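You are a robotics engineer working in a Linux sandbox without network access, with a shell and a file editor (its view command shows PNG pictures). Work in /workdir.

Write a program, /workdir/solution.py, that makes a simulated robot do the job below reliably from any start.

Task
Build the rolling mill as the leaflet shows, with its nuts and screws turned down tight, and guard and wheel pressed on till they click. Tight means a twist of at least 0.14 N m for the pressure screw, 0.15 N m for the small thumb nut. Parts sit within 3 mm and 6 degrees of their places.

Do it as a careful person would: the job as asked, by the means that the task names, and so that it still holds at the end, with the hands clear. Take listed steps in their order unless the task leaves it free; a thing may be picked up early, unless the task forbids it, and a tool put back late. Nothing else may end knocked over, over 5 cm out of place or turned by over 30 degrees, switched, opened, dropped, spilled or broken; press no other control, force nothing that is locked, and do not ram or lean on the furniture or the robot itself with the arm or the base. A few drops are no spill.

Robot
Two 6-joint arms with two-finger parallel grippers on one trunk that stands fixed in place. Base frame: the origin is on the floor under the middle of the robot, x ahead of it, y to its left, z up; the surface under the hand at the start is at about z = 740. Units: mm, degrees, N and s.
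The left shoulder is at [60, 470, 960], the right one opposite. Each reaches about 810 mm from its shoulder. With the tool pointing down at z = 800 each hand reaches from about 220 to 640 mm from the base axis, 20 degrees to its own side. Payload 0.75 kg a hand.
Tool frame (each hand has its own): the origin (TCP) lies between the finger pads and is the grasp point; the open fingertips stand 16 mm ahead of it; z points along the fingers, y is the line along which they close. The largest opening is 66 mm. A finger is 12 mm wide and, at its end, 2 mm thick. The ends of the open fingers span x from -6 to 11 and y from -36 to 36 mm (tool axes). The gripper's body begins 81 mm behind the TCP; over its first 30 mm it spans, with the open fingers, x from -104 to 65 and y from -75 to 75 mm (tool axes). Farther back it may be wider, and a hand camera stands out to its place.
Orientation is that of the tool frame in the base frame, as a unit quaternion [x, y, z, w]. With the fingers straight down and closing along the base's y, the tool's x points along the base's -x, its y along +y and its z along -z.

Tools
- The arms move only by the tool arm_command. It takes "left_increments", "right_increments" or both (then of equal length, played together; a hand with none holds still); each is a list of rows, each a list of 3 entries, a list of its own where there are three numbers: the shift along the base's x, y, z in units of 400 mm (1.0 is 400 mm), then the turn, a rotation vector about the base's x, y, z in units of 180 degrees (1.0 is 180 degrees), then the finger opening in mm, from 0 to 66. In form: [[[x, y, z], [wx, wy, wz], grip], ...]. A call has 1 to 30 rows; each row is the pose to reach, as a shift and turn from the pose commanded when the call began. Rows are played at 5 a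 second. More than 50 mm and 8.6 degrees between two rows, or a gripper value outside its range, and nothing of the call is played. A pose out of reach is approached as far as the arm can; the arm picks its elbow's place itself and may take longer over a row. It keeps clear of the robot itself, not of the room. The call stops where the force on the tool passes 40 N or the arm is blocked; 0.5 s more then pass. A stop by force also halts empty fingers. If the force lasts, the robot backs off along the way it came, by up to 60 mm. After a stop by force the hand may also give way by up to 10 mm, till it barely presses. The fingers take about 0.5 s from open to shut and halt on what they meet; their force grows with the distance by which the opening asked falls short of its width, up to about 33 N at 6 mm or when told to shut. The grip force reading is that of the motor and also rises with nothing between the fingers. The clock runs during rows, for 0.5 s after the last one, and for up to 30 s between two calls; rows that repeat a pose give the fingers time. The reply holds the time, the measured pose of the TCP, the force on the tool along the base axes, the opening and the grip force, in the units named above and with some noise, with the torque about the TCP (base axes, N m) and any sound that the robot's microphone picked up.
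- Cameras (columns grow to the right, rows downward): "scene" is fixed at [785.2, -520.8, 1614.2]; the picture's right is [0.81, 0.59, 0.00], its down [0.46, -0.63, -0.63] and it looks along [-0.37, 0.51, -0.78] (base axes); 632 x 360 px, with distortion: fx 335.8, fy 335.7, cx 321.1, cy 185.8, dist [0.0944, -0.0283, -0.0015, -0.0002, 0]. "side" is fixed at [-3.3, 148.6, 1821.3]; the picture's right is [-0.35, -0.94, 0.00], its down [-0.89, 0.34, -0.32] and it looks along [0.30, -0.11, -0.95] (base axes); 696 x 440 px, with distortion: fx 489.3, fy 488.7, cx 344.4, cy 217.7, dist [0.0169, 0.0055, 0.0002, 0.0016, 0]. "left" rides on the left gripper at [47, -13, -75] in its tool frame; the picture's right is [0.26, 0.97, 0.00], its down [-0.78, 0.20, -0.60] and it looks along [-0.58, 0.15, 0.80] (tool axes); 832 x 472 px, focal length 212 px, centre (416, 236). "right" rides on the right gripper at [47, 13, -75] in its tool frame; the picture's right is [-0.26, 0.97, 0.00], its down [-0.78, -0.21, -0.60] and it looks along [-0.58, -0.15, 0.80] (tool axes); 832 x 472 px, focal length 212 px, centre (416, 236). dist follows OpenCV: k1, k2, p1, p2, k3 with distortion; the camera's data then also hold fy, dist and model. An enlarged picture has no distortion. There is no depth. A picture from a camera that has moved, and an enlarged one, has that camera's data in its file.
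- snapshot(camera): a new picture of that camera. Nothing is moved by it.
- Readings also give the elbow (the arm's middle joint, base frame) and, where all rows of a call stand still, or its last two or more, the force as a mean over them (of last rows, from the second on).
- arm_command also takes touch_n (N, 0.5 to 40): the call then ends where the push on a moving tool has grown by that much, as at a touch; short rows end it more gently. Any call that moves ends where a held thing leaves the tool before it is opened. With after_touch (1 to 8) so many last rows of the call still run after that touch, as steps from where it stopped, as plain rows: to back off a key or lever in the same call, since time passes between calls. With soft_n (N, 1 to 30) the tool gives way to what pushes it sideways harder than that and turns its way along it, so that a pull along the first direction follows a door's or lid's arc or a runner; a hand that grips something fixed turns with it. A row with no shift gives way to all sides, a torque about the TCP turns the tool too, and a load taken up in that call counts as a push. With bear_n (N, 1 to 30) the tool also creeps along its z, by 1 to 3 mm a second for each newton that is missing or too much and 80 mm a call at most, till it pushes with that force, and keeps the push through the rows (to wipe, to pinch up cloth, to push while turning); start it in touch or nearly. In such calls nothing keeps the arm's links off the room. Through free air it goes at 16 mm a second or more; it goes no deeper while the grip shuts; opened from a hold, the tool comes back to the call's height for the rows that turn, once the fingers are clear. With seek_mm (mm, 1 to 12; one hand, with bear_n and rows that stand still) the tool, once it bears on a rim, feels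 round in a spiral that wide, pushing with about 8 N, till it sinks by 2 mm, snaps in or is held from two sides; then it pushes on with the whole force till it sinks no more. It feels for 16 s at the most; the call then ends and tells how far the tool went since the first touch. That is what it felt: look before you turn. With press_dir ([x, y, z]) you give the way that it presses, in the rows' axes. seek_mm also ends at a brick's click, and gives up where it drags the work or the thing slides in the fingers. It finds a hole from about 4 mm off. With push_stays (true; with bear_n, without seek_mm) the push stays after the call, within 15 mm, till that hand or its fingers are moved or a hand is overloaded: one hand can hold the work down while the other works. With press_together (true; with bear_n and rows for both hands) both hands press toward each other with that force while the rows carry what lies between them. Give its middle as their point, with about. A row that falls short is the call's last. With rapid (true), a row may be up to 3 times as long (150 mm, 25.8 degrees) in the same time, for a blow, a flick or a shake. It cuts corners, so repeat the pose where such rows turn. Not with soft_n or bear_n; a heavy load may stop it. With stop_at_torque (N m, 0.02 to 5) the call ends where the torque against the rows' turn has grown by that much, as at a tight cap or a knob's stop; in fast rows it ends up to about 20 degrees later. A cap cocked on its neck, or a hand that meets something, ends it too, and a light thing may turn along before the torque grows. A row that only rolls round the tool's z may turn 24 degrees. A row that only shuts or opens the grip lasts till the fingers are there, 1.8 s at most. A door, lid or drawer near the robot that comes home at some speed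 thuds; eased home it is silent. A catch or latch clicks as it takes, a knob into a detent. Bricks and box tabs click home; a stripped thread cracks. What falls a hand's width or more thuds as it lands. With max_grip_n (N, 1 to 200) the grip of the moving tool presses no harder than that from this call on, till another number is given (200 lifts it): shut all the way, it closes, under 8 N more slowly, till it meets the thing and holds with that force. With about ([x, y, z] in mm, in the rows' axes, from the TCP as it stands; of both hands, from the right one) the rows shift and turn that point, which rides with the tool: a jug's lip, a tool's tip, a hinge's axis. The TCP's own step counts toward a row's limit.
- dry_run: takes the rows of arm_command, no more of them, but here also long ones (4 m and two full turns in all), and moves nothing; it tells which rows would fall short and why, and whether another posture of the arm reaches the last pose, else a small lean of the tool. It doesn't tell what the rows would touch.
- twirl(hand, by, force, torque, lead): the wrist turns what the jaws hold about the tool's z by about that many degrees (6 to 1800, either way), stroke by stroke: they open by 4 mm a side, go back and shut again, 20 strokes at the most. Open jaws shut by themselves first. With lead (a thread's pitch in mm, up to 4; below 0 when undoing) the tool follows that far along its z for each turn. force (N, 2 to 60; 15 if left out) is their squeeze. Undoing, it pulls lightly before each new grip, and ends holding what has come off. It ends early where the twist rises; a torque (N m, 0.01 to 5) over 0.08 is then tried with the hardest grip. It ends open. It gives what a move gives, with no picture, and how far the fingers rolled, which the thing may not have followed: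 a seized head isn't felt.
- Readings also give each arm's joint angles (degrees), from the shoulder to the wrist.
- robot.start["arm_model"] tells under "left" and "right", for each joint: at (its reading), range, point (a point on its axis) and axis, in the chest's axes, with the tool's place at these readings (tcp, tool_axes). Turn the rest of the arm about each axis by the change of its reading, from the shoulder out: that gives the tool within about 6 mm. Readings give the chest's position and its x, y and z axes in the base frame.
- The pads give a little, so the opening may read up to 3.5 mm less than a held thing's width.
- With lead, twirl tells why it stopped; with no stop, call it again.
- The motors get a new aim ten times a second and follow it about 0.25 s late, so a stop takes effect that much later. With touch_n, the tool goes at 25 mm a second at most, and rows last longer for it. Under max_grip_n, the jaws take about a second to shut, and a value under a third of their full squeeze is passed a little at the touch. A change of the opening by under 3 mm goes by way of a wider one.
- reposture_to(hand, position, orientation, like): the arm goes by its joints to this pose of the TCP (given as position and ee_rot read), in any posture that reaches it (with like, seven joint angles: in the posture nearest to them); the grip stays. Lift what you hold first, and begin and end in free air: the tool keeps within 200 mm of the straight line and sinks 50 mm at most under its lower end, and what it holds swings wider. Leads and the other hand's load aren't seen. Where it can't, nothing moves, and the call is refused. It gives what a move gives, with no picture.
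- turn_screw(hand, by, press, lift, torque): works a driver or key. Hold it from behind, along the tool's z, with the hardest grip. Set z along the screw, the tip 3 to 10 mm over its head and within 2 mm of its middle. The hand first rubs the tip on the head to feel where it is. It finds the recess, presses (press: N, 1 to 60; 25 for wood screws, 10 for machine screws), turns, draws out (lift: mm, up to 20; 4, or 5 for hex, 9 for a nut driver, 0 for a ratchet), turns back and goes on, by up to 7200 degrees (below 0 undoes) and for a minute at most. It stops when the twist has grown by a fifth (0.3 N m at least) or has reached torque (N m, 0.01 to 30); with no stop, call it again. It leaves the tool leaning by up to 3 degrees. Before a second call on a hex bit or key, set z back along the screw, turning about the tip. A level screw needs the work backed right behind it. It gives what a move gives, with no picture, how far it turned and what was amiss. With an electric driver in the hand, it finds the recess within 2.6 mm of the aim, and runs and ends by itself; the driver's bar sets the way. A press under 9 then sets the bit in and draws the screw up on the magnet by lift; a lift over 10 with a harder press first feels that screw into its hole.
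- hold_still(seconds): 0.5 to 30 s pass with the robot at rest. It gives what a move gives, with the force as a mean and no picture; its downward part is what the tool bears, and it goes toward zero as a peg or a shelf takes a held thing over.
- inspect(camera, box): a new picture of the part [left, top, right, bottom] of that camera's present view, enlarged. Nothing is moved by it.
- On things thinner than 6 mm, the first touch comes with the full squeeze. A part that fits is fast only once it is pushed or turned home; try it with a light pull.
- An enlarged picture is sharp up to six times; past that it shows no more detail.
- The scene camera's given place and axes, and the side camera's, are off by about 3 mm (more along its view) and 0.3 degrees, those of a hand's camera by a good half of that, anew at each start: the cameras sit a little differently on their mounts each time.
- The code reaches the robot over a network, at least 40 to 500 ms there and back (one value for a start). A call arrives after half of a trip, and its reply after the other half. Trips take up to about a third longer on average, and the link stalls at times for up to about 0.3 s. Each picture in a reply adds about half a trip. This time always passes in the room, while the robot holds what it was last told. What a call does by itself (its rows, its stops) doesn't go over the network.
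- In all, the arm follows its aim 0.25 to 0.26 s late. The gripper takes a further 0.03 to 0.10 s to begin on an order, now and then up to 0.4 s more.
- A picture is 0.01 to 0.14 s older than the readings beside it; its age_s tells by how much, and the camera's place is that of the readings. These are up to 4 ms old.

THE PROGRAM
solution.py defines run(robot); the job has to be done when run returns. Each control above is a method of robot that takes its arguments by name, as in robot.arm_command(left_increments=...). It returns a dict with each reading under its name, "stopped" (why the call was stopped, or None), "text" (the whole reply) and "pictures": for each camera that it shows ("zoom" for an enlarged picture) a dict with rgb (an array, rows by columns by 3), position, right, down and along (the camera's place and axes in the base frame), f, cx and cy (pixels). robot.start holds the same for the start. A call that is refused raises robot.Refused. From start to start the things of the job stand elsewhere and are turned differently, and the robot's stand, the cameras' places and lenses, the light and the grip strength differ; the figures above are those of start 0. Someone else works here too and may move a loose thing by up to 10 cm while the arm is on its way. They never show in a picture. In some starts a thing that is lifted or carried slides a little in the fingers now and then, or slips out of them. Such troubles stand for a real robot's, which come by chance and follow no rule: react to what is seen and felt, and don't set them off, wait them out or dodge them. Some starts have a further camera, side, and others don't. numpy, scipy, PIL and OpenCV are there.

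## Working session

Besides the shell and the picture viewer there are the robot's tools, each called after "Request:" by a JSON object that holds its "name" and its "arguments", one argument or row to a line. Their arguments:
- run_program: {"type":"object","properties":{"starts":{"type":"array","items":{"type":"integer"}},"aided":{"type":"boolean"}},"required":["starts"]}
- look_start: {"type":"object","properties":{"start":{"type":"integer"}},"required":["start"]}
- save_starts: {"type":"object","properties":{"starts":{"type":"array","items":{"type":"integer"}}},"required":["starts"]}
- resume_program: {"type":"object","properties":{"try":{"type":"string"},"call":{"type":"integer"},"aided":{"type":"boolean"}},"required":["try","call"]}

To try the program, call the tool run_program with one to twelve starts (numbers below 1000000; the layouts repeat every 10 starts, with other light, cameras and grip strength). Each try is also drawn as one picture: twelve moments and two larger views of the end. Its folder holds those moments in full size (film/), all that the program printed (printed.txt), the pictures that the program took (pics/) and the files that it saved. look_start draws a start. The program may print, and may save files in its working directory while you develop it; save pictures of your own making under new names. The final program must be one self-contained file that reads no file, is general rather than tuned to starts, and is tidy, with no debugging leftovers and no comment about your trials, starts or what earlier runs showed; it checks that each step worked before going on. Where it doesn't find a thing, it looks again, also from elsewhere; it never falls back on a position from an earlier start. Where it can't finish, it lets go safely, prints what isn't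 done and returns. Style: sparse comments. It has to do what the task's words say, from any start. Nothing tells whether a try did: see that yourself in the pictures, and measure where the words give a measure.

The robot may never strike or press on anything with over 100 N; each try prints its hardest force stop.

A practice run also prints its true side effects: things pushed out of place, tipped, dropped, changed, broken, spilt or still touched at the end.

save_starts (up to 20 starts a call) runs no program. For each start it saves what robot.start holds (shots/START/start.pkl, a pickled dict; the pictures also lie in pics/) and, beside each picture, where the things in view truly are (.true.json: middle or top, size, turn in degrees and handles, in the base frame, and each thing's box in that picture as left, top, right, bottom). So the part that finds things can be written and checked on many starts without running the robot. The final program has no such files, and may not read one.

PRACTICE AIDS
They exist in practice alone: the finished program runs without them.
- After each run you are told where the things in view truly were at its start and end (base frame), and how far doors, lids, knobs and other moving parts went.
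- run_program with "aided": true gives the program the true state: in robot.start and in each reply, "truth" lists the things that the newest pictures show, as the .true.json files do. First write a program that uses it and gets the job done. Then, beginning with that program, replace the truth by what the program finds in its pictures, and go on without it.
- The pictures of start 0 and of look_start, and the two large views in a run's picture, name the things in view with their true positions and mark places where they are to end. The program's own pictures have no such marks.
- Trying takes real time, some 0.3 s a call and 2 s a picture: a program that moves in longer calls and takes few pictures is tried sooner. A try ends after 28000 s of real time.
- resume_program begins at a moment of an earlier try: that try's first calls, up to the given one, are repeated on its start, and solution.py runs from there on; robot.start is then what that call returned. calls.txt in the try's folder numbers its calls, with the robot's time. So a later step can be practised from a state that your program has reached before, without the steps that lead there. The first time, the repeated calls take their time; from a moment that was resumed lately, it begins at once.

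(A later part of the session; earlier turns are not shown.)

```bash
cd /workdir; cat src/20_vision.py src/25_finding.py
```

```text
# ---------------------------------------------------------------- pictures

class View:
    """One picture of a hand camera, or a scaled part of it."""

    def __init__(self, picture, arm):
        self.rgb, self.f = picture['rgb'], picture['f']
        self.centre = np.array([picture['cx'], picture['cy']]) - 0.5
        self.arm, self.fingers = arm, finger_shape(round(arm.gap))
        self.joints = arm.ik(camera_pose(picture) @ inv(arm.given_mount))
        self.tool, self.pose = arm.true_poses(self.joints)
        self.levels = {}

    def local(self, points):
        return (points - self.pose[:3, 3]) @ self.pose[:3, :3]

    def project(self, points):
        local = self.local(points)
        return self.centre + self.f * local[..., :2] / np.maximum(local[..., 2:], 5)

    def scale(self, point):
        """Pixels per mm at that point."""
        return self.f / max(self.local(point)[2], 5)

    def ground(self, pixels, z):
        flat = (np.asarray(pixels, float) - self.centre) / self.f
        rays = flat @ self.pose[:3, :2].T + self.pose[:3, 2]
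        return self.pose[:3, 3] + rays * (z - self.pose[2, 3]) / np.minimum(rays[..., 2:], -1e-3)

    def within(self, pixels, border=3):
        return ((pixels > border) & (pixels < np.array(self.rgb.shape[1::-1]) - border - 1)).all(-1)

    def sees(self, points, others=()):
        seen = self.within(self.project(points)) & (self.local(points)[:, 2] > 25)
        eye = self.pose[:3, 3]
        rays = unit(points - eye)
        for shape, T in [(self.fingers, self.tool), *others]:
            middle = apply(T, shape.centre) - eye
            near = seen & (norm(np.cross(rays, middle), axis=-1) < shape.radius)
            if near.any():
                seen[near] = ~shape.hides(apply(inv(T), points[near]), apply(inv(T), eye))
        return seen

    def edges(self, shape, T, others=()):
        """Visible edge points, their pixels and normals, and the share of edges not hidden."""
        points, along = shape.outline(apply(inv(T), self.pose[:3, 3]))
        points, along = apply(T, points), along @ T[:3, :3].T
        seen = self.sees(points, others)
        points, along = points[seen], along[seen]
        pixels = self.project(points)
        normals = unit(self.project(points + 0.1 * along) - pixels)[:, ::-1] * (1, -1)
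        return points, pixels, normals, seen.mean() if len(seen) else 0.0

    def silhouette(self, *things):
        canvas = np.zeros(self.rgb.shape[:2], 'u1')
        for shape, T in things:
            pixels = np.round(np.clip(self.project(apply(T, shape.corners)), -1e4, 1e4) * 8).astype('i4')
            for solid in np.split(pixels, np.cumsum([len(s) for s in shape.solids[:-1]])):
                cv2.fillConvexPoly(canvas, cv2.convexHull(solid), 1, shift=3)
        return canvas

    def uncovered(self, things=(), margin=0):
        """Where neither the fingers nor those things are in the picture."""
        return grown(self.silhouette((self.fingers, self.tool), *things), margin) == 0

    def aimed(self, point, scale, size):
        """A small view from the same place straight at the point, and a warp of pictures into it."""
        view = copy.copy(self)
        local = self.local(point)
        view.pose, view.f = self.pose @ swing(Z, local), scale * norm(local)
        view.centre, view.rgb = np.full(2, size // 2), np.zeros((size, size, 3), 'u1')
        rays = np.dstack([*(np.mgrid[:size, :size][::-1] - size // 2), np.full((size, size), view.f)])
        source = self.project(apply(view.pose, rays)).astype('f4')
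        blur = 0.3 + 0.4 * self.scale(point) / scale
        return view, lambda image: cv2.remap(cv2.GaussianBlur(image.astype('f4'), (0, 0), blur),
                                             source, None, cv2.INTER_LINEAR)

    def level(self, k):
        """The picture halved k times, and the contrast that its grain alone gives."""
        if k not in self.levels:
            if k:
                image = cv2.pyrDown(self.level(k - 1)[0])
            else:
                image = cv2.GaussianBlur(16 * np.sqrt(self.rgb.astype('f4') + 5), (0, 0), 0.8)
            grain = np.median(norm(image[::3, 2::3] - image[::3, :-2:3], axis=2))
            self.levels[k] = image, 1.5 * grain + 3
        return self.levels[k]

    def steps(self, pixels, normals, reach):
        """Offsets and weights of the strongest contrasts within reach along each normal."""
        k = int(np.clip(np.ceil(np.log2(reach / 10)), 0, 4))
        image, grain = self.level(k)
        count = max(3, int(np.ceil(reach / 2 ** k)))
        line = pixels[:, None] / 2 ** k + np.arange(-count - 2, count + 3)[:, None] * normals[:, None]
        profile = 0
        for aside in (-1.5, 0, 1.5):
            grid = (line + aside * (normals[:, None, ::-1] * (1, -1))).astype('f4')
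            profile = profile + cv2.remap(image, grid, None, cv2.INTER_LINEAR,
                                          borderMode=cv2.BORDER_REPLICATE) / 3
        contrast = norm(profile[:, 2:] - profile[:, :-2], axis=2)
        a, b, c = contrast[:, :-2], contrast[:, 1:-1], contrast[:, 2:]
        peaks = np.where((b > a) & (b >= c), b, 0)
        best = np.argsort(-peaks, 1)[:, :3]
        a, b, c, peaks = (np.take_along_axis(v, best, 1) for v in (a, b, c, peaks))
        offsets = best - count + np.clip(0.5 * (a - c) / (a - 2 * b + c - 1e-6), -0.5, 0.5)
        return offsets * 2 ** k, peaks ** 2 / (peaks ** 2 + grain ** 2)


def camera_pose(picture):
    T = shift(picture['position'])
    axes = np.transpose([picture['right'], picture['down'], picture['along']])
    T[:3, :3] = Rotation.from_matrix(axes).as_matrix()
    return T


ON_TABLE = np.diag([4, 4, 0, 0, 0, 0.1])


class Fit:
    """A pose drawn to the edges in some views; the prior is a weight matrix on the step from it."""

    def __init__(self, shape, start, views, reach=3.0, others=(), prior=None):
        self.pose, self.score, self.seen, self.evidence = start, 0.0, 0.0, 0.0
        self.weight = np.zeros((6, 6))
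        prior = np.zeros((6, 6)) if prior is None else prior
        damping = np.diag([(shape.radius / 57) ** 2] * 3 + [1] * 3) * 0.02
        for reach in [*np.geomspace(max(reach, 1.0), 1.0, 2 + int(np.log2(max(reach, 1)))), 0.8]:
            rows = [self.measure(shape, view, reach, others) for view in views]
            rows = [row for row in rows if row]
            if not rows:
                self.score = 0.0
                return
            slopes, offsets, strength, finest, seen = (np.concatenate(v) for v in zip(*rows))
            step, home = np.zeros(6), step_between(self.pose, start, shape.centre)
            for width in np.geomspace(reach / 2, reach / 5, 6):
                width = np.maximum(width, finest)[:, None]
                errors = (offsets - (slopes @ step)[:, None]) / width
                weights = strength * np.exp(-errors ** 2 / 2)
                weights /= (weights.sum(1, keepdims=True) + 0.2) * 12 * width ** 2
                self.weight = slopes.T @ (slopes * weights.sum(1, keepdims=True))
                step = np.linalg.solve(self.weight + prior + damping,
                                       slopes.T @ (weights * offsets).sum(1) + prior @ home)
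            self.pose = nudged(self.pose, step, shape.centre)
        support = (strength * np.exp(-errors ** 2 / 6)).max(1)
        self.score, self.seen, self.evidence = support.mean(), seen.mean(), (support - 0.4).sum() * shape.spacing

    def measure(self, shape, view, reach, others):
        points, pixels, normals, seen = view.edges(shape, self.pose, others)
        if len(points) < 15:
            return None
        middle = apply(self.pose, shape.centre)
        scale, local = view.scale(middle), view.local(points)
        offsets, strength = view.steps(pixels, normals, reach * scale)
        depth = local[:, 2:]
        push = np.c_[normals, -(normals * local[:, :2] / depth).sum(1)] @ view.pose[:3, :3].T
        slopes = np.c_[np.radians(np.cross(points - middle, push)), push]
        return slopes, offsets * depth / view.f, strength, np.full(len(points), 0.7 / scale), [seen]


def search(shape, view, mask, blob, attitudes, others=(), keep=3, floor=TABLE):
    """Fits of a shape to a blob of a mask, from those attitudes that cover and match it best."""
    seed = view.ground(np.argwhere(blob).mean(0)[::-1], floor + shape.centre[2])
    small, warp = view.aimed(seed, 28 / shape.radius, 130)
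    votes = warp(view.uncovered(others) * (2.0 * mask - 1))
    slants, nudges = slant_maps(warp(view.level(0)[0])), np.mgrid[-3:4, -3:4].reshape(2, -1).T

    def slid(T, pixels):
        middle = apply(T, shape.centre)
        return shift(small.ground(small.project(middle) + pixels, middle[2]) - middle) @ T

    def cover(T):
        stamp = small.silhouette((shape, T))
        x, y, w, h = cv2.boundingRect(stamp)
        if not w * h:
            return 0.0, T
        covers = cv2.matchTemplate(votes, stamp[y:y + h, x:x + w].astype('f4'), cv2.TM_CCORR)
        _, best, _, at = cv2.minMaxLoc(covers)
        return best, slid(T, np.subtract(at, (x, y)))

    def match(covered, T):
        _, pixels, normals, _ = small.edges(shape, T, others)
        if len(pixels) < 15:
            return 0.0, T
        at = np.clip(np.round(pixels).astype(int) + nudges[:, None], 0, 129)
        slant = np.round(np.arctan2(normals[:, 1], normals[:, 0]) * 8 / np.pi).astype(int) % 8
        matches = slants[slant, at[..., 1], at[..., 0]].mean(1)
        return matches.max() * covered, slid(T, nudges[matches.argmax()])

    def ranked(entries):
        return [T for _, T in sorted(entries, key=lambda entry: -entry[0])]

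    poses = [resting(shape, attitude, seed, floor) for attitude in attitudes]
    poses = ranked(cover(slid(T, small.centre - small.project(apply(T, shape.centre)))) for T in poses)
    poses = ranked(match(*cover(T)) for T in poses[:14 * keep])
    return [Fit(shape, T, [view], shape.radius / 9, others) for T in poses[:keep]]


def resting(shape, attitude, spot, floor=TABLE):
    about = attitude @ shift(-shape.centre)
    return shift(spot[0], spot[1], floor - apply(about, shape.corners)[:, 2].min()) @ about


def slant_maps(image):
    """For eight edge slants, how much each pixel lies on such an edge."""
    gx, gy = cv2.Sobel(image, -1, 1, 0) / 4, cv2.Sobel(image, -1, 0, 1) / 4
    maps = []
    for a in np.arange(8) * np.pi / 8:
        across = norm(gx * np.cos(a) + gy * np.sin(a), axis=2)
        contrast = np.maximum(across - norm(gy * np.cos(a) - gx * np.sin(a), axis=2), 0)
        maps.append(cv2.GaussianBlur((contrast / (contrast + 12)).astype('f4'), (0, 0), 0.7))
    return np.array(maps)


def blobs(mask, least):
    count, labels, stats, _ = cv2.connectedComponentsWithStats(mask.astype('u1'))
    order = sorted(range(1, count), key=lambda k: -stats[k, cv2.CC_STAT_AREA])
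    return [labels == k for k in order if stats[k, cv2.CC_STAT_AREA] >= least]



# Log red over green and log green over blue, taken from the table's.
HUES = {'table': [(0, 0), (-0.03, 0.02)],
        'wood': [(0.3, 0.18), (0.34, 0.26), (0.39, 0.38), (0.45, 0.5), (0.2, 0.12), (0.22, 0.04)],
        'copper': [(0.47, 0.32), (0.56, 0.38), (0.66, 0.5), (0.8, 0.72)],
        'brass': [(0.11, 0.3), (0.22, 0.45), (0.33, 0.62), (0.45, 0.85), (0.4, 1.3)],
        'red': [(0.6, 0.08), (0.8, 0.15), (1.2, 0.3)],
        'grey': [(0.08, -0.15), (0.12, -0.09)],
        'blue': [(-0.08, -0.3), (-0.25, -0.6)]}


def hue_table():
    cells = np.dstack(np.mgrid[-128:128, -128:128]) / 80
    return np.argmin([norm(cells[:, :, None] - hues, axis=3).min(2) for hues in HUES.values()], 0)


HUE_TABLE = hue_table()


def hues(view, blur):
    red, green, blue = np.moveaxis(np.log(cv2.GaussianBlur(view.rgb.astype('f4'), (0, 0), blur) + 6), -1, 0)
    return np.dstack([red - green, green - blue])


def colours(view):
    """A mask for each of the colours of HUES."""
    cells = (hues(view, 0.7 + view.f / 1500) - view.arm.table_hue) * 80 + 128.5
    labels = HUE_TABLE[tuple(np.moveaxis(np.clip(cells, 0, 255).astype(int), -1, 0))]
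    masks = {name: (labels == k).astype('u1') for k, name in enumerate(HUES)}
    light = cv2.GaussianBlur(view.rgb[..., 1], (0, 0), 1)
    usual = np.median(np.append(light[labels < 2], 100))
    masks['dark'] = masks['grey'] & (light < 0.85 * usual)
    return masks


def grown(mask, pixels):
    """Dilated by so many pixels, or eroded for a number below 0."""
    disc = cv2.getStructuringElement(cv2.MORPH_ELLIPSE, (2 * int(abs(pixels) + 0.5) + 1,) * 2)
    return (cv2.dilate if pixels > 0 else cv2.erode)(mask.astype('u1'), disc)


# ---------------------------------------------------------------- telling parts apart

class Part:
    """pose is in the base frame while the part lies loose; seat, on the frame, once it is fitted."""

    def __init__(self, kind, pose, quality, view):
        self.kind, self.pose, self.quality, self.seat, self.examined = kind, pose, quality, None, False
        ray = self.middle - view.pose[:3, 3]
        self.spread = (0.014 * norm(ray)) ** 2 * np.eye(3) + 0.04 ** 2 * np.outer(ray, ray)
        self.view = view  # DEV

    @property
    def thing(self):
        return self.kind.shape, self.pose

    @property
    def middle(self):
        return apply(self.pose, self.kind.shape.centre)

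    def correct(self, offset, spread):
        gain = self.spread @ np.linalg.inv(self.spread + spread)
        self.pose, self.spread = shift(gain @ offset) @ self.pose, self.spread - gain @ self.spread

    def ground(self):
        """Draws the estimate along its line of sight to about the table's height."""
        lowest = apply(self.pose, self.kind.shape.corners)[:, 2].min()
        self.correct(Z * (TABLE + 6 - lowest), np.diag([1e6, 1e6, 36]))

    def same_as(self, other):
        gap = other.middle - self.middle
        spread = self.spread + other.spread + (self.kind.shape.radius / 8) ** 2 * np.eye(3)
        return self.kind.colour == other.kind.colour and gap @ np.linalg.solve(spread, gap) < 11


def likeness(kind, fit, view, mask, others):
    """0 to 1: the edges match, the colour fills the outline, and it stops there."""
    if not fit.score or apply(fit.pose, kind.shape.corners)[:, 2].min() < TABLE - 14:
        return 0.0
    scale = view.scale(apply(fit.pose, kind.shape.centre))
    body = view.silhouette((kind.shape, fit.pose))
    free = view.uncovered(others)
    inside = (body > 0) & free
    around = (grown(body, 3.5 * scale) > grown(body, scale)) & free
    if not inside.any() or not around.any():
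        return 0.0
    fit.info = (fit.score, mask[inside].mean(), mask[around].mean(), fit.seen)  # DEV
    return fit.score * np.sqrt(mask[inside].mean()) * (1 - mask[around].mean()) * min(fit.seen / 0.85, 1)


def blob_area(view, blob):
    return blob.sum() / view.scale(view.ground(np.argwhere(blob).mean(0)[::-1], TABLE + 15)) ** 2


def part_sized(view, blob, masks):
    if not 90 < blob_area(view, blob) < 14000 or not grown(blob, -1).any():
        return False
    return (masks['table'] | masks['wood'])[grown(blob, 4) > grown(blob, 1)].mean() > 0.25


def recognise(view, mask, blob, kinds, others):
    """The part that accounts best for a blob: lying flat or, failing that, leaning on something."""
    kinds = [kind for kind in kinds if blob_area(view, blob) > 0.25 * kind.shape.radius ** 2]
    found = []
    for leaning in (False, True):
        for kind in kinds:
            for fit in search(kind.shape, view, mask, blob, kind.attitudes(leaning), others, 3, TABLE + 5):
                share = view.silhouette((kind.shape, fit.pose))[blob].mean()
                found.append((likeness(kind, fit, view, mask, others), share ** 0.3, kind, fit))
        quality, _, kind, fit = max(found, key=lambda f: f[0] * f[1], default=(0, 0, None, None))
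        if not 0.25 < quality < 0.58:
            break
    log('  rec', leaning, [(f[2].name[:6], round(float(f[0]), 2)) for f in sorted(found, key=lambda f: -f[0] * f[1])[:5]], np.array(getattr(fit, 'info', 0)))  # DEV
    return Part(kind, fit.pose, quality, view) if quality > 0.4 else None


def roller_kind(view, pose):
    """The two rollers differ only by the long one's end; None where that is out of sight."""
    points = apply(pose, grid((66, 84), 1, 1, 2))
    if view.sees(points).mean() < 0.6:
        return None
    columns, rows = np.round(view.project(points[view.sees(points)])).astype(int).T
    return LONG if colours(view)['grey'][rows, columns].mean() > 0.5 else SHORT


def carried_over(mask, view, zoom):
    """A mask of a whole view, as it lies in an enlarged part of it."""
    factor = zoom.f / view.f
    warp = np.c_[factor * np.eye(2), zoom.centre - factor * view.centre]
    return cv2.warpAffine(mask.astype('u1'), warp, zoom.rgb.shape[1::-1]) > 0
```

```bash
cd /workdir; cat src/30_arm.py src/35_terrain.py src/40_scene.py
```

```text
# ---------------------------------------------------------------- arms

UPPER, FORE, HAND = np.hypot(60, 300), 300.0, 200.0
CRANK = np.degrees(np.arctan2(60, 300))
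LOWEST = np.array([-100, -60, 18, -160, 8, -173])
HIGHEST = np.array([110, 69.5, 160, 160, 125, 173])
OPEN, SPIN = 66, 165
# The robot's own platform lies behind this x and under this z; these points of a hand must keep out of it.
PLATFORM = 205, 843
HULL = np.concatenate([grid((-7, 11), 36, (16, 16), 99), grid(37, 57, (-50, -50), 120),
                       grid((-102, 38), 13, (-97, -97), 70), grid(20, 63, (-80, -80), 130),
                       grid(28, 28, (-200, -140), 99)])


def stiction(q):
    """How far a soft joint's command must lie ahead of it before it moves."""
    return np.array([0.13, 0.85 + 0.47 * np.sin(np.radians(q[1] + CRANK)), 0.44, 0.12, 0.23, 0.17])


def sag(q):
    return np.array([0, 0.9 + 0.9 * np.sin(np.radians(q[1] + CRANK)), 0.35, 0, 0, 0])


def lead(q, slack):
    return slack * stiction(q) - sag(q)


def send(moves, rest=0, **options):
    """Plays the commands of one arm or of both together; False if they are cut short."""
    count = max(map(len, moves.values())) + rest
    for chunk in np.array_split(np.arange(count), -(-count // 21)):
        rows = {arm.name + '_increments': arm.rows(np.take(aims, chunk, 0, mode='clip')) for arm, aims in moves.items()}
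        reply = next(iter(moves)).robot.arm_command(**rows, **options)
        for arm in moves:
            arm.read(reply)
            trace(arm, 'play', len(chunk))  # DEV
        if reply['stopped']:
            for arm in moves:
                arm.halted()
        if reply['stopped'] or 'out of reach' in reply['text']:
            for arm in moves:
                arm.adrift = True
            return False
    return True


class Arm:
    """Joint vectors are as read; poses are true ones, with the joints' offsets taken in."""

    def __init__(self, robot, name):
        self.robot, self.name = robot, name
        self.sign = 1 if name == 'right' else -1
        self.shoulder = np.array([60, -470 * self.sign, 960.0])
        self.errors, self.clicked, self.adrift = np.zeros(12), False, False
        self.read(robot.start)
        self.given_mount = inv(self.fk(self.q)) @ camera_pose(robot.start['pictures'][name])
        self.grip, self.table_hue = OPEN, None
        self.slack, self.trim = np.zeros(6), np.zeros(6)
        self.want, self.aim = self.q, self.q - (0, 0.45, 0.18, 0, 0.07, 0)

    def fk(self, q):
        q = np.moveaxis(np.asarray(q), -1, 0)
        s = self.sign
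        return (shift(self.shoulder) @ turn(Z, s * q[0]) @ turn(Y, q[1]) @ shift(60, 0, 300)
                @ turn(Y, q[2]) @ shift(0, 0, FORE) @ turn(Z, s * q[3]) @ turn(Y, q[4])
                @ turn(Z, s * q[5]) @ shift(0, 0, HAND))

    def wrist(self, T):
        return T[..., :3, 3] - HAND * T[..., :3, 2] - self.shoulder

    def ik(self, T):
        x, y, z = np.moveaxis(self.wrist(T), -1, 0)
        d = np.sqrt(x * x + y * y + z * z)
        bearing, lean = np.degrees([np.arctan2(y, x), np.arctan2(np.hypot(x, y), z)])
        upper, fore = (lean + s * np.degrees(np.arccos(np.clip((a * a + d * d - b * b) / (2 * a * d), -1, 1)))
                       for s, a, b in ((-1, UPPER, FORE), (1, FORE, UPPER)))
        M = turn(Y, -fore) @ turn(Z, -bearing) @ T
        roll, bend, spin = np.degrees([np.arctan2(M[..., 1, 2], M[..., 0, 2]),
                                       np.arccos(np.clip(M[..., 2, 2], -1, 1)),
                                       np.arctan2(M[..., 2, 1], -M[..., 2, 0])])
        s = self.sign
        return np.stack([s * bearing, upper - CRANK, fore - upper + CRANK, s * roll, bend, s * spin], -1)

    def joints(self, T):
        return self.ik(T) - self.errors[:6]

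    def strain(self, T, reserve=4):
        """What a pose costs: rising toward a stretched arm, infinite without that reserve in each joint."""
        stretch = np.maximum(norm(self.wrist(T), axis=-1) - 555, 0)
        near = stretch < 44 - 1.5 * reserve
        q, cost = self.joints(T[near]), np.full(near.shape, np.inf)
        bent = (np.maximum(35 - q[:, 4], 0) / 15) ** 2 + (q[:, 3] / 90) ** 2 + (q[:, 5] / 150) ** 4
        able = ((q > LOWEST + reserve) & (q < HIGHEST - reserve)).all(1)
        low = able & (T[near][:, 0, 3] < 400) & (T[near][:, 2, 3] < 900)
        able[low] = ~(apply(self.fk(q[low]), HULL)[..., ::2] < PLATFORM).all(2).any(1)
        cost[near] = np.where(able, (stretch[near] / 22) ** 2 + bent, np.inf)
        return cost

    def true_poses(self, q, errors=None):
        """The tool's pose and the camera's."""
        errors = self.errors if errors is None else errors
        tool = self.fk(q + errors[:6])
        return tool, tool @ nudged(self.given_mount, errors[6:])

    @property
    def pose(self):
        return self.fk(self.q + self.errors[:6])

    @property
    def goal(self):
        return self.fk(self.want + self.errors[:6])

    def read(self, reply):
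        T = shift(reply[self.name + '_position'])
        T[:3, :3] = Rotation.from_quat(reply[self.name + '_ee_rot']).as_matrix()
        self.q, self.gap = self.ik(T), reply[self.name + '_finger_gap']
        self.force, self.torque = np.array([reply[self.name + '_ft_force'], reply[self.name + '_torque']])
        self.reply = reply
        self.clicked |= bool(re.search('heard:.*(snap|click)', reply['text']))

    def aims(self, path, degrees=8.2):
        """The commands for some joint vectors: each joint is led by its stiction the way that it moves."""
        aims = [self.aim]
        for q in path:
            self.slack = np.clip(self.slack + (q - self.want) / 0.12, -1, 1)
            self.want = np.array(q)
            aim = np.clip(self.want + self.trim + lead(q, self.slack), LOWEST, HIGHEST)
            step = step_between(self.fk(aims[-1]), self.fk(aim))
            count = int(max(norm(step[:3]) / degrees, norm(step[3:]) / 47)) + 1
            aims += list(np.linspace(aims[-1], aim, count + 1)[1:])
        return aims[1:]

    def rows(self, aims):
        steps = step_between(self.fk(self.aim), self.fk(aims))
        self.aim = aims[-1]
        return [[(s[3:] / 400).tolist(), (s[:3] / 180).tolist(), float(self.grip)] for s in steps]

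    def halted(self):
        """After a stop, the robot's command is the pose that it reads."""
        self.aim, self.want, self.trim = self.q, self.q, np.zeros(6)
        self.slack = np.clip(sag(self.q) / stiction(self.q), -1, 1)

    def play(self, path, rest=0, **options):
        return send({self: self.aims(path)}, rest, **options)

    def settle(self):
        """In free air: after a move was cut short, or with the arm well off its goal, its command is set anew."""
        miss = step_between(self.goal, self.pose)
        if self.adrift or norm(miss[:3]) > 3 or norm(miss[3:]) > 12:
            self.adrift = False
            self.aim = np.clip(self.want + lead(self.want, self.slack), LOWEST, HIGHEST)
            T = self.fk(self.aim)
            try:
                self.read(self.robot.reposture_to(
                    hand=self.name, position=T[:3, 3].tolist(), like=list(self.reply[self.name + '_joint angles']),
                    orientation=Rotation.from_matrix(T[:3, :3]).as_quat().tolist()))
            except self.robot.Refused as refusal:
                raise Trouble(f'the {self.name} arm cannot go there: {refusal}') from None
            log('  settle', miss, step_between(self.goal, self.pose), self.reply['clock'])  # DEV

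    def slopes(self, pivot):
        """How the pose, about a point of the tool, changes with each joint."""
        return step_between(self.pose, self.fk(self.q + self.errors[:6] + np.eye(6) * 0.1), pivot).T * 10

    def straight(self, A, B, pace=20.0):
        step = step_between(A, B)
        return self.joints(blend(A, B, int(max(norm(step[:3]) / 6, norm(step[3:]) / pace)) + 1))

    def line(self, T, pace=20.0, rest=0, **options):
        return self.play(self.straight(self.goal, T, pace), rest, **options)

    def sweep(self, A, B):
        """Joint vectors from A to B, with a soft start and end."""
        path = np.linspace(self.joints(A), self.joints(B), 41)
        steps = step_between(self.fk(path[:-1]), self.fk(path[1:]))
        rows = np.maximum(norm(steps[:, :3], axis=1) / 7.2, norm(steps[:, 3:], axis=1) / 38)
        rows = np.r_[0, np.cumsum(rows)]
        speeds = np.minimum(0.35 + 0.35 * np.arange(int(rows[-1]) + 3), 1)
        at = np.cumsum(np.minimum(speeds, speeds[::-1]))
        return np.transpose([np.interp(at / at[-1] * rows[-1], rows, q) for q in path.T])

    def raised(self, T, z):
        """T lifted to z, and drawn toward the shoulder as far as the reach demands."""
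        T = shift(0, 0, max(z - T[2, 3], 0)) @ T
        wrist = self.wrist(T)
        room = np.sqrt(max(max(585, min(norm(wrist), 590)) ** 2 - wrist[2] ** 2, 0))
        return shift(*unit(wrist[:2]) * min(room - norm(wrist[:2]), 0), 0) @ T

    def steer(self, way, pivot):
        """Trims, in free air, for what the soft joints fall short by; sideways with the light wrist."""
        slopes, across = self.slopes(pivot)[3:], np.eye(3) - np.outer(way, way)
        short = self.want - self.q
        change = short * (0.35, 0.35, 0.35, 0, 0, 0.7)
        sideways = across @ slopes[:, 3:5]
        change[3:5] = 0.7 * np.linalg.solve(sideways.T @ sideways + np.eye(2), sideways.T @ slopes @ (short - change))
        self.trim = self.trim + change

    def creep(self, T, way, pivot=(0, 0, 0), stride=5.0):
        """Goes to T in short strides, steering before each; False where it meets something."""
        for pose in blend(self.goal, T, int(norm(step_between(self.goal, T)[3:]) / stride) + 1):
            lag = step_between(self.pose, self.goal, pivot)[3:] @ way
            self.steer(way, pivot)
            if not self.play([self.joints(pose)], rest=1):
                return False
            log('    creep', step_between(self.goal, self.pose, pivot), self.force)  # DEV
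            if step_between(self.pose, self.goal, pivot)[3:] @ way > max(lag + 2.5, 4.2):
                return False
        return True

    def press(self, way, reach):
        """Bears on, harder step by step, till something clicks."""
        for _ in range(0, reach, 2):
            if self.clicked or not self.line(shift(2 * way) @ self.goal, 2.1, rest=1):
                break
            log('    press', step_between(self.goal, self.pose), self.force, self.gap)  # DEV
        return self.clicked

    def relax(self):
        """Takes the strain off the joints where they stand."""
        self.want, self.slack, self.trim = self.q, np.zeros(6), np.zeros(6)
        self.play([self.q], rest=1)

    def roll(self, spin, T, pace=24.0, **options):
        """Goes to T but for the last joint, which turns to that angle, counted clockwise from behind."""
        end = np.r_[self.joints(T)[:5], self.sign * spin]
        path = np.linspace(self.want, end, int(abs(end - self.want)[5] / pace) + 2)[1:]
        return send({self: self.aims(path, 25.2)}, rapid=True, **options)

    def jaws(self, opening):
        self.grip = float(np.clip(opening, 0, OPEN))
        send({self: [self.aim]})

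    def snapshot(self):
        return View(self.robot.snapshot(camera=self.name)['pictures'][self.name], self)

    def zoom(self, pixels):
        """An enlarged picture of what the given pixels of the whole view span."""
        low, high = np.clip(pixels.min(0), 0, (832, 472)), np.clip(pixels.max(0), 0, (832, 472))
        size = np.array([832, 472]) * np.clip(((high - low) / (832, 472)).max(), 1 / 6, 0.9)
        corner = np.clip((low + high - size) / 2, 0, (832, 472) - size)
        box = [int(v) for v in (*corner, *(corner + size))]
        return View(self.robot.inspect(camera=self.name, box=box)['pictures']['zoom'], self)

    def pixels(self, points):
        local = apply(inv(self.true_poses(self.q)[1]), points)
        return np.array([416, 236]) + 212 * local[:, :2] / np.maximum(local[:, 2:], 5)

    def sees(self, points):
        tool, camera = self.true_poses(self.q)
        hidden = finger_shape(round(self.gap)).hides(apply(inv(tool), points), apply(inv(tool), camera[:3, 3]))
        return ~hidden & (abs(self.pixels(points) - (416, 236)) < (410, 230)).all(1)

    def close_up(self, shape, T, margin=4.0):
        corners = apply(T, shape.corners)
        pixels = self.pixels(corners)
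        slack = margin * 212 / norm(corners.mean(0) - self.true_poses(self.q)[1][:3, 3]) + 2
        return self.zoom(np.r_[pixels - slack, pixels + slack])

    def viewpoints(self, point, distance):
        """Tool poses that have the point in the open part of the camera's view."""
        attitudes = (turn(Z, np.arange(0, 360, 20))[:, None, None] @ turn(Y, [1, 12, 24, 36, 48])[:, None]
                     @ DOWN @ turn(Z, np.arange(0, 360, 30))).reshape(-1, 4, 4)
        return shift(point) @ attitudes @ shift(-self.given_mount[:3, 3] - distance * unit((-0.08, 0, 1)))



# ---------------------------------------------------------------- room to move

CORNER, EXTENT = np.array([100, -800]), np.array([852, 1600])
CELL = 4
CELLS = np.dstack(np.mgrid[:EXTENT[0]:CELL, :EXTENT[1]:CELL]) + CORNER + CELL / 2


def footprint(canvas, points, value, cell=1):
    cells = np.round(((points[:, :2] - CORNER) / cell)[:, ::-1] * 8).astype('i4')
    cv2.fillConvexPoly(canvas, cv2.convexHull(cells), float(value), shift=3)


def sample(chart, points):
    """What a chart of the table, of any fineness, holds under the points."""
    cells = (points[..., :2] - CORNER + 0.5) * (len(chart) / EXTENT[0])
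    cells = np.clip(cells, 0, np.array(chart.shape) - 1).astype('i4')
    return chart[cells[..., 0], cells[..., 1]]


class Terrain:
    """The height of whatever stands on the table, a cell to the mm."""

    def __init__(self, backdrop, things):
        heights = np.full(EXTENT, TABLE, 'f4')
        heights[:PLATFORM[0] - CORNER[0] - 12] = PLATFORM[1] - 12
        for shape, T in things:
            for solid, faces in zip(shape.solids, np.split(shape.faces @ inv(T), shape.starts[1:])):
                solid, roof = apply(T, solid), faces[faces[:, 2] > 0.05]
                low = np.clip(solid[:, :2].min(0) - CORNER, 0, EXTENT - 1).astype(int)
                high = np.clip(solid[:, :2].max(0) - CORNER + 2, 1, EXTENT).astype(int)
                patch, covered = heights[low[0]:high[0], low[1]:high[1]], np.zeros(high - low, 'u1')
                footprint(covered, solid[:, :2] - low, 1)
                cells = np.nonzero(covered)
                tops = -((np.transpose(cells) + low + CORNER) @ roof[:, :2].T + roof[:, 3]) / roof[:, 2]
                patch[cells] = np.maximum(patch[cells], np.clip(tops.min(1), solid[:, 2].mean(), solid[:, 2].max()))
        self.maps = {0: np.maximum(heights, backdrop.repeat(CELL, 0).repeat(CELL, 1))}

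    def height(self, points, margin):
        if margin not in self.maps:
            disc = cv2.getStructuringElement(cv2.MORPH_ELLIPSE if margin < 8 else cv2.MORPH_RECT,
                                             (2 * margin + 1,) * 2)
            self.maps[margin] = cv2.dilate(self.maps[0], disc)
        return sample(self.maps[margin], points)

    def room(self, poses, points, margin):
        """How far the points, carried by each pose, stay above all that is within margin of them."""
        points = apply(poses.astype('f4'), points.astype('f4'))
        return (points[..., 2] - self.height(points, margin)).min(-1)


def charted(views, masks, z):
    """For each cell of the table, the share of the views of it in which it lies in the mask."""
    points = np.dstack([CELLS, np.full(CELLS.shape[:2], z)])
    votes, weights = np.zeros((2, *CELLS.shape[:2]))
    for view, mask in zip(views, masks):
        pixels = view.project(points).astype('f4')
        mask, seen = (cv2.remap(m.astype('u1'), pixels, None, cv2.INTER_NEAREST)
                      for m in (mask, view.uncovered(margin=4)))
        weight = seen * (300 / norm(points - view.pose[:3, 3], axis=2)) ** 4
        votes, weights = votes + weight * mask, weights + weight
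    return votes / (weights + 0.01)

# ---------------------------------------------------------------- the scene

FRAME_SPOTS = (480, 30), (400, 30), (580, 30), (480, 180), (480, -120)


class Scene:
    """Where things are, and how the arms truly stand."""

    def __init__(self, robot):
        self.robot = robot
        self.arms = [Arm(robot, 'left'), Arm(robot, 'right')]
        self.frames, self.sightings = [], []
        self.parts, self.boards, self.overviews = [], [], []
        self.traces, self.decoys = [], []
        far = (CELLS[..., 0] > 660) & (abs(CELLS[..., 1] - 75) < 325)
        self.backdrop = (TABLE + np.where(far, 260, 145 * (CELLS[..., 0] > 200))).astype('f4')
        self.inland = None
        self.busy = None

    @property
    def frame(self):
        return self.frames[-1]

    def things(self, but=(), boards=True):
        things = [(FRAME, self.frame)] if self.frames and FRAME not in but else []
        return things + self.boards * boards + [
            (part.kind.shape, part.pose if part.seat is None else self.frame @ part.seat)
            for part in self.parts if part not in but]

    def terrain(self, but=()):
        return Terrain(self.backdrop, self.things(but))

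    def travel(self, arm, T, load=(), terrain=None, opening=None, rest=1):
        """Rises, crosses at the lowest height that is clear, and comes down to T."""
        terrain = terrain or self.terrain()
        if self.busy is not arm:
            self.park(self.busy)
            self.busy = arm
        points = np.r_[hand_points(max(arm.gap, opening or 0)), np.reshape(load, (-1, 3))]
        for z in np.arange(min(arm.goal[2, 3], T[2, 3]), TABLE + 360, 12):
            A, B = arm.raised(arm.goal, z), arm.raised(T, z)
            across = np.linspace(arm.joints(A), arm.joints(B), 30) + arm.errors[:6]
            if terrain.room(arm.fk(across), points, 14).min() > 16:
                break
        path = [arm.straight(arm.goal, A, 25), arm.sweep(A, B), arm.straight(B, T, 25)]
        arm.grip, arm.trim = arm.grip if opening is None else opening, np.zeros(6)
        if not arm.play(np.concatenate(path), rest):
            raise Trouble(f'the {arm.name} arm met something on its way')
        if rest > 2:
            arm.settle()

    def park(self, arm):
        if arm:
            self.busy = arm
            self.travel(arm, shift(250, -500 * arm.sign, TABLE + 250) @ DOWN, rest=0)
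            self.busy = None

    def look(self, arm, point, distance, wrist=None, unlike=()):
        """Brings the point into view: with the least motion, the wrist as given, or unlike some earlier rays."""
        terrain, poses = self.terrain(), arm.viewpoints(point, distance)
        joints = arm.joints(poses)
        cost = arm.strain(poses) + norm(joints - arm.want, axis=1) / 30
        if wrist is not None:
            cost += norm(joints[:, (3, 5)] - wrist, axis=1) / 8
        for ray in unlike:
            cost += np.maximum(35 - angle(poses[:, :3, 2], ray), 0) / 3
        for k in np.argsort(cost)[:300]:
            if cost[k] < np.inf and terrain.room(poses[k], hand_points(OPEN), 14) > 20:
                self.travel(arm, poses[k], terrain=terrain, opening=OPEN, rest=3)
                return True
        return False

    def note(self, view, fit):
        """Adds a sighting of the frame and fits the arms' errors and the frame's place to all."""
        to_camera = np.kron(np.eye(2), view.pose[:3, :3].T)
        spread = np.linalg.inv(to_camera @ fit.weight @ to_camera.T + 1e-4 * np.eye(6))
        weight = np.linalg.cholesky(np.linalg.inv(spread + np.diag([0.05] * 3 + [0.2] * 3) ** 2)).T
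        self.sightings.append((self.arms.index(view.arm), len(self.frames) - 1, view.joints,
                               inv(view.pose) @ fit.pose, weight))
        self.adjust()
        log('note', view.arm.name, fit.score, fit.seen, 'miss', self.miss, 'err', view.arm.errors, 'frame', self.frame[:2, 3], heading(self.frame))  # DEV

    def adjust(self):
        which, stand, joints, seen, weights = map(np.array, zip(*self.sightings))
        likely = np.tile([1.5, 0.4, 0.6, 3, 1.5, 2.5] + [0.2] * 3 + [1.5] * 3, 2)

        def frames(x):
            return shift(np.c_[x[24::3], x[25::3], np.full(len(self.frames), TABLE)]) @ turn(Z, x[26::3])

        def misses(x):
            cameras = np.zeros((len(which), 4, 4))
            for k, arm in enumerate(self.arms):
                cameras[which == k] = arm.true_poses(joints[which == k], x[12 * k:12 * k + 12])[1]
            steps = step_between(inv(cameras) @ frames(x)[stand], seen, FRAME.centre)
            weighed = (weights @ steps[..., None])[..., 0]
            weighed /= np.sqrt(1 + (weighed ** 2).mean(1, keepdims=True) / 4) ** 0.75
            return np.r_[weighed.ravel(), x[:24] / likely, (x - start)[24:] / 1000]

        start = np.concatenate([arm.errors for arm in self.arms]
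                               + [(T[0, 3], T[1, 3], heading(T)) for T in self.frames])
        x = least_squares(misses, start, max_nfev=12).x
        self.arms[0].errors, self.arms[1].errors, self.frames = x[:12], x[12:24], list(frames(x))
        self.miss = misses(x)[:6 * len(which)].reshape(-1, 6).std(1).round(1)[-12:]  # DEV

    def find_frame(self, arm, spots, moved=True):
        """Looks for the frame round each spot in turn, knowing nothing of how it stands."""
        for spot in spots:
            if not self.look(arm, np.r_[spot, TABLE + 50], 380):
                continue
            view = arm.snapshot()
            for blob in blobs(blue(view), 900)[:2]:
                middle = view.ground(np.argwhere(blob).mean(0)[::-1], TABLE + 35)
                if not 250 < middle[0] < 750 or abs(middle[1]) > 350 or not self.look(arm, middle, 370):
                    continue
                view = arm.zoom(arm.pixels(middle + grid(100, 100, (-35, 100), 300)))
                mask = blue(view)
                fits = [fit for blob in blobs(mask, 3000)[:1] for fit in
                        search(FRAME, view, mask, blob, turn(Z, np.arange(0, 360, 5)), keep=3)]
                fits += [Fit(FRAME, fit.pose @ turn(Z, 180), [view], 8) for fit in fits]
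                log('find', [round(float(f.score), 2) for f in fits])  # DEV
                best = max(fits, key=lambda fit: fit.score, default=None)
                if best and best.score > 0.4:
                    if moved:
                        self.frames.append(best.pose)
                    self.note(view, best)
                    return
                break
        raise Trouble('the frame was not found')

    def refind_frame(self, arm, guesses):
        """Finds the frame after it has been moved, from where the hand is if it can."""
        view, others = arm.snapshot(), self.things(but=[FRAME], boards=False)
        fit = max((Fit(FRAME, levelled(T), [view], 10, others, ON_TABLE) for T in guesses), key=lambda f: f.score)
        log('  refind', fit.score, fit.seen, step_between(guesses[0], fit.pose), fit.pose[:2, 3], heading(fit.pose))  # DEV
        if fit.score < 0.6:
            return self.find_frame(arm, [guesses[0][:2, 3], *FRAME_SPOTS])
        self.frames.append(fit.pose)
        self.note(view, fit)

    def calibrate(self, arm):
        for distance, wrist in ((300, (-40, 80)), (220, (35, 130)), (280, (40, -20)),
                                (200, (-30, -90)), (330, (0, -130))):
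            if self.look(arm, apply(self.frame, (0, 0, 55)), distance, wrist):
                view = arm.close_up(FRAME, self.frame, 10)
                fit = Fit(FRAME, self.frame, [view], 8)
                if fit.score > 0.35:
                    self.note(view, fit)
```

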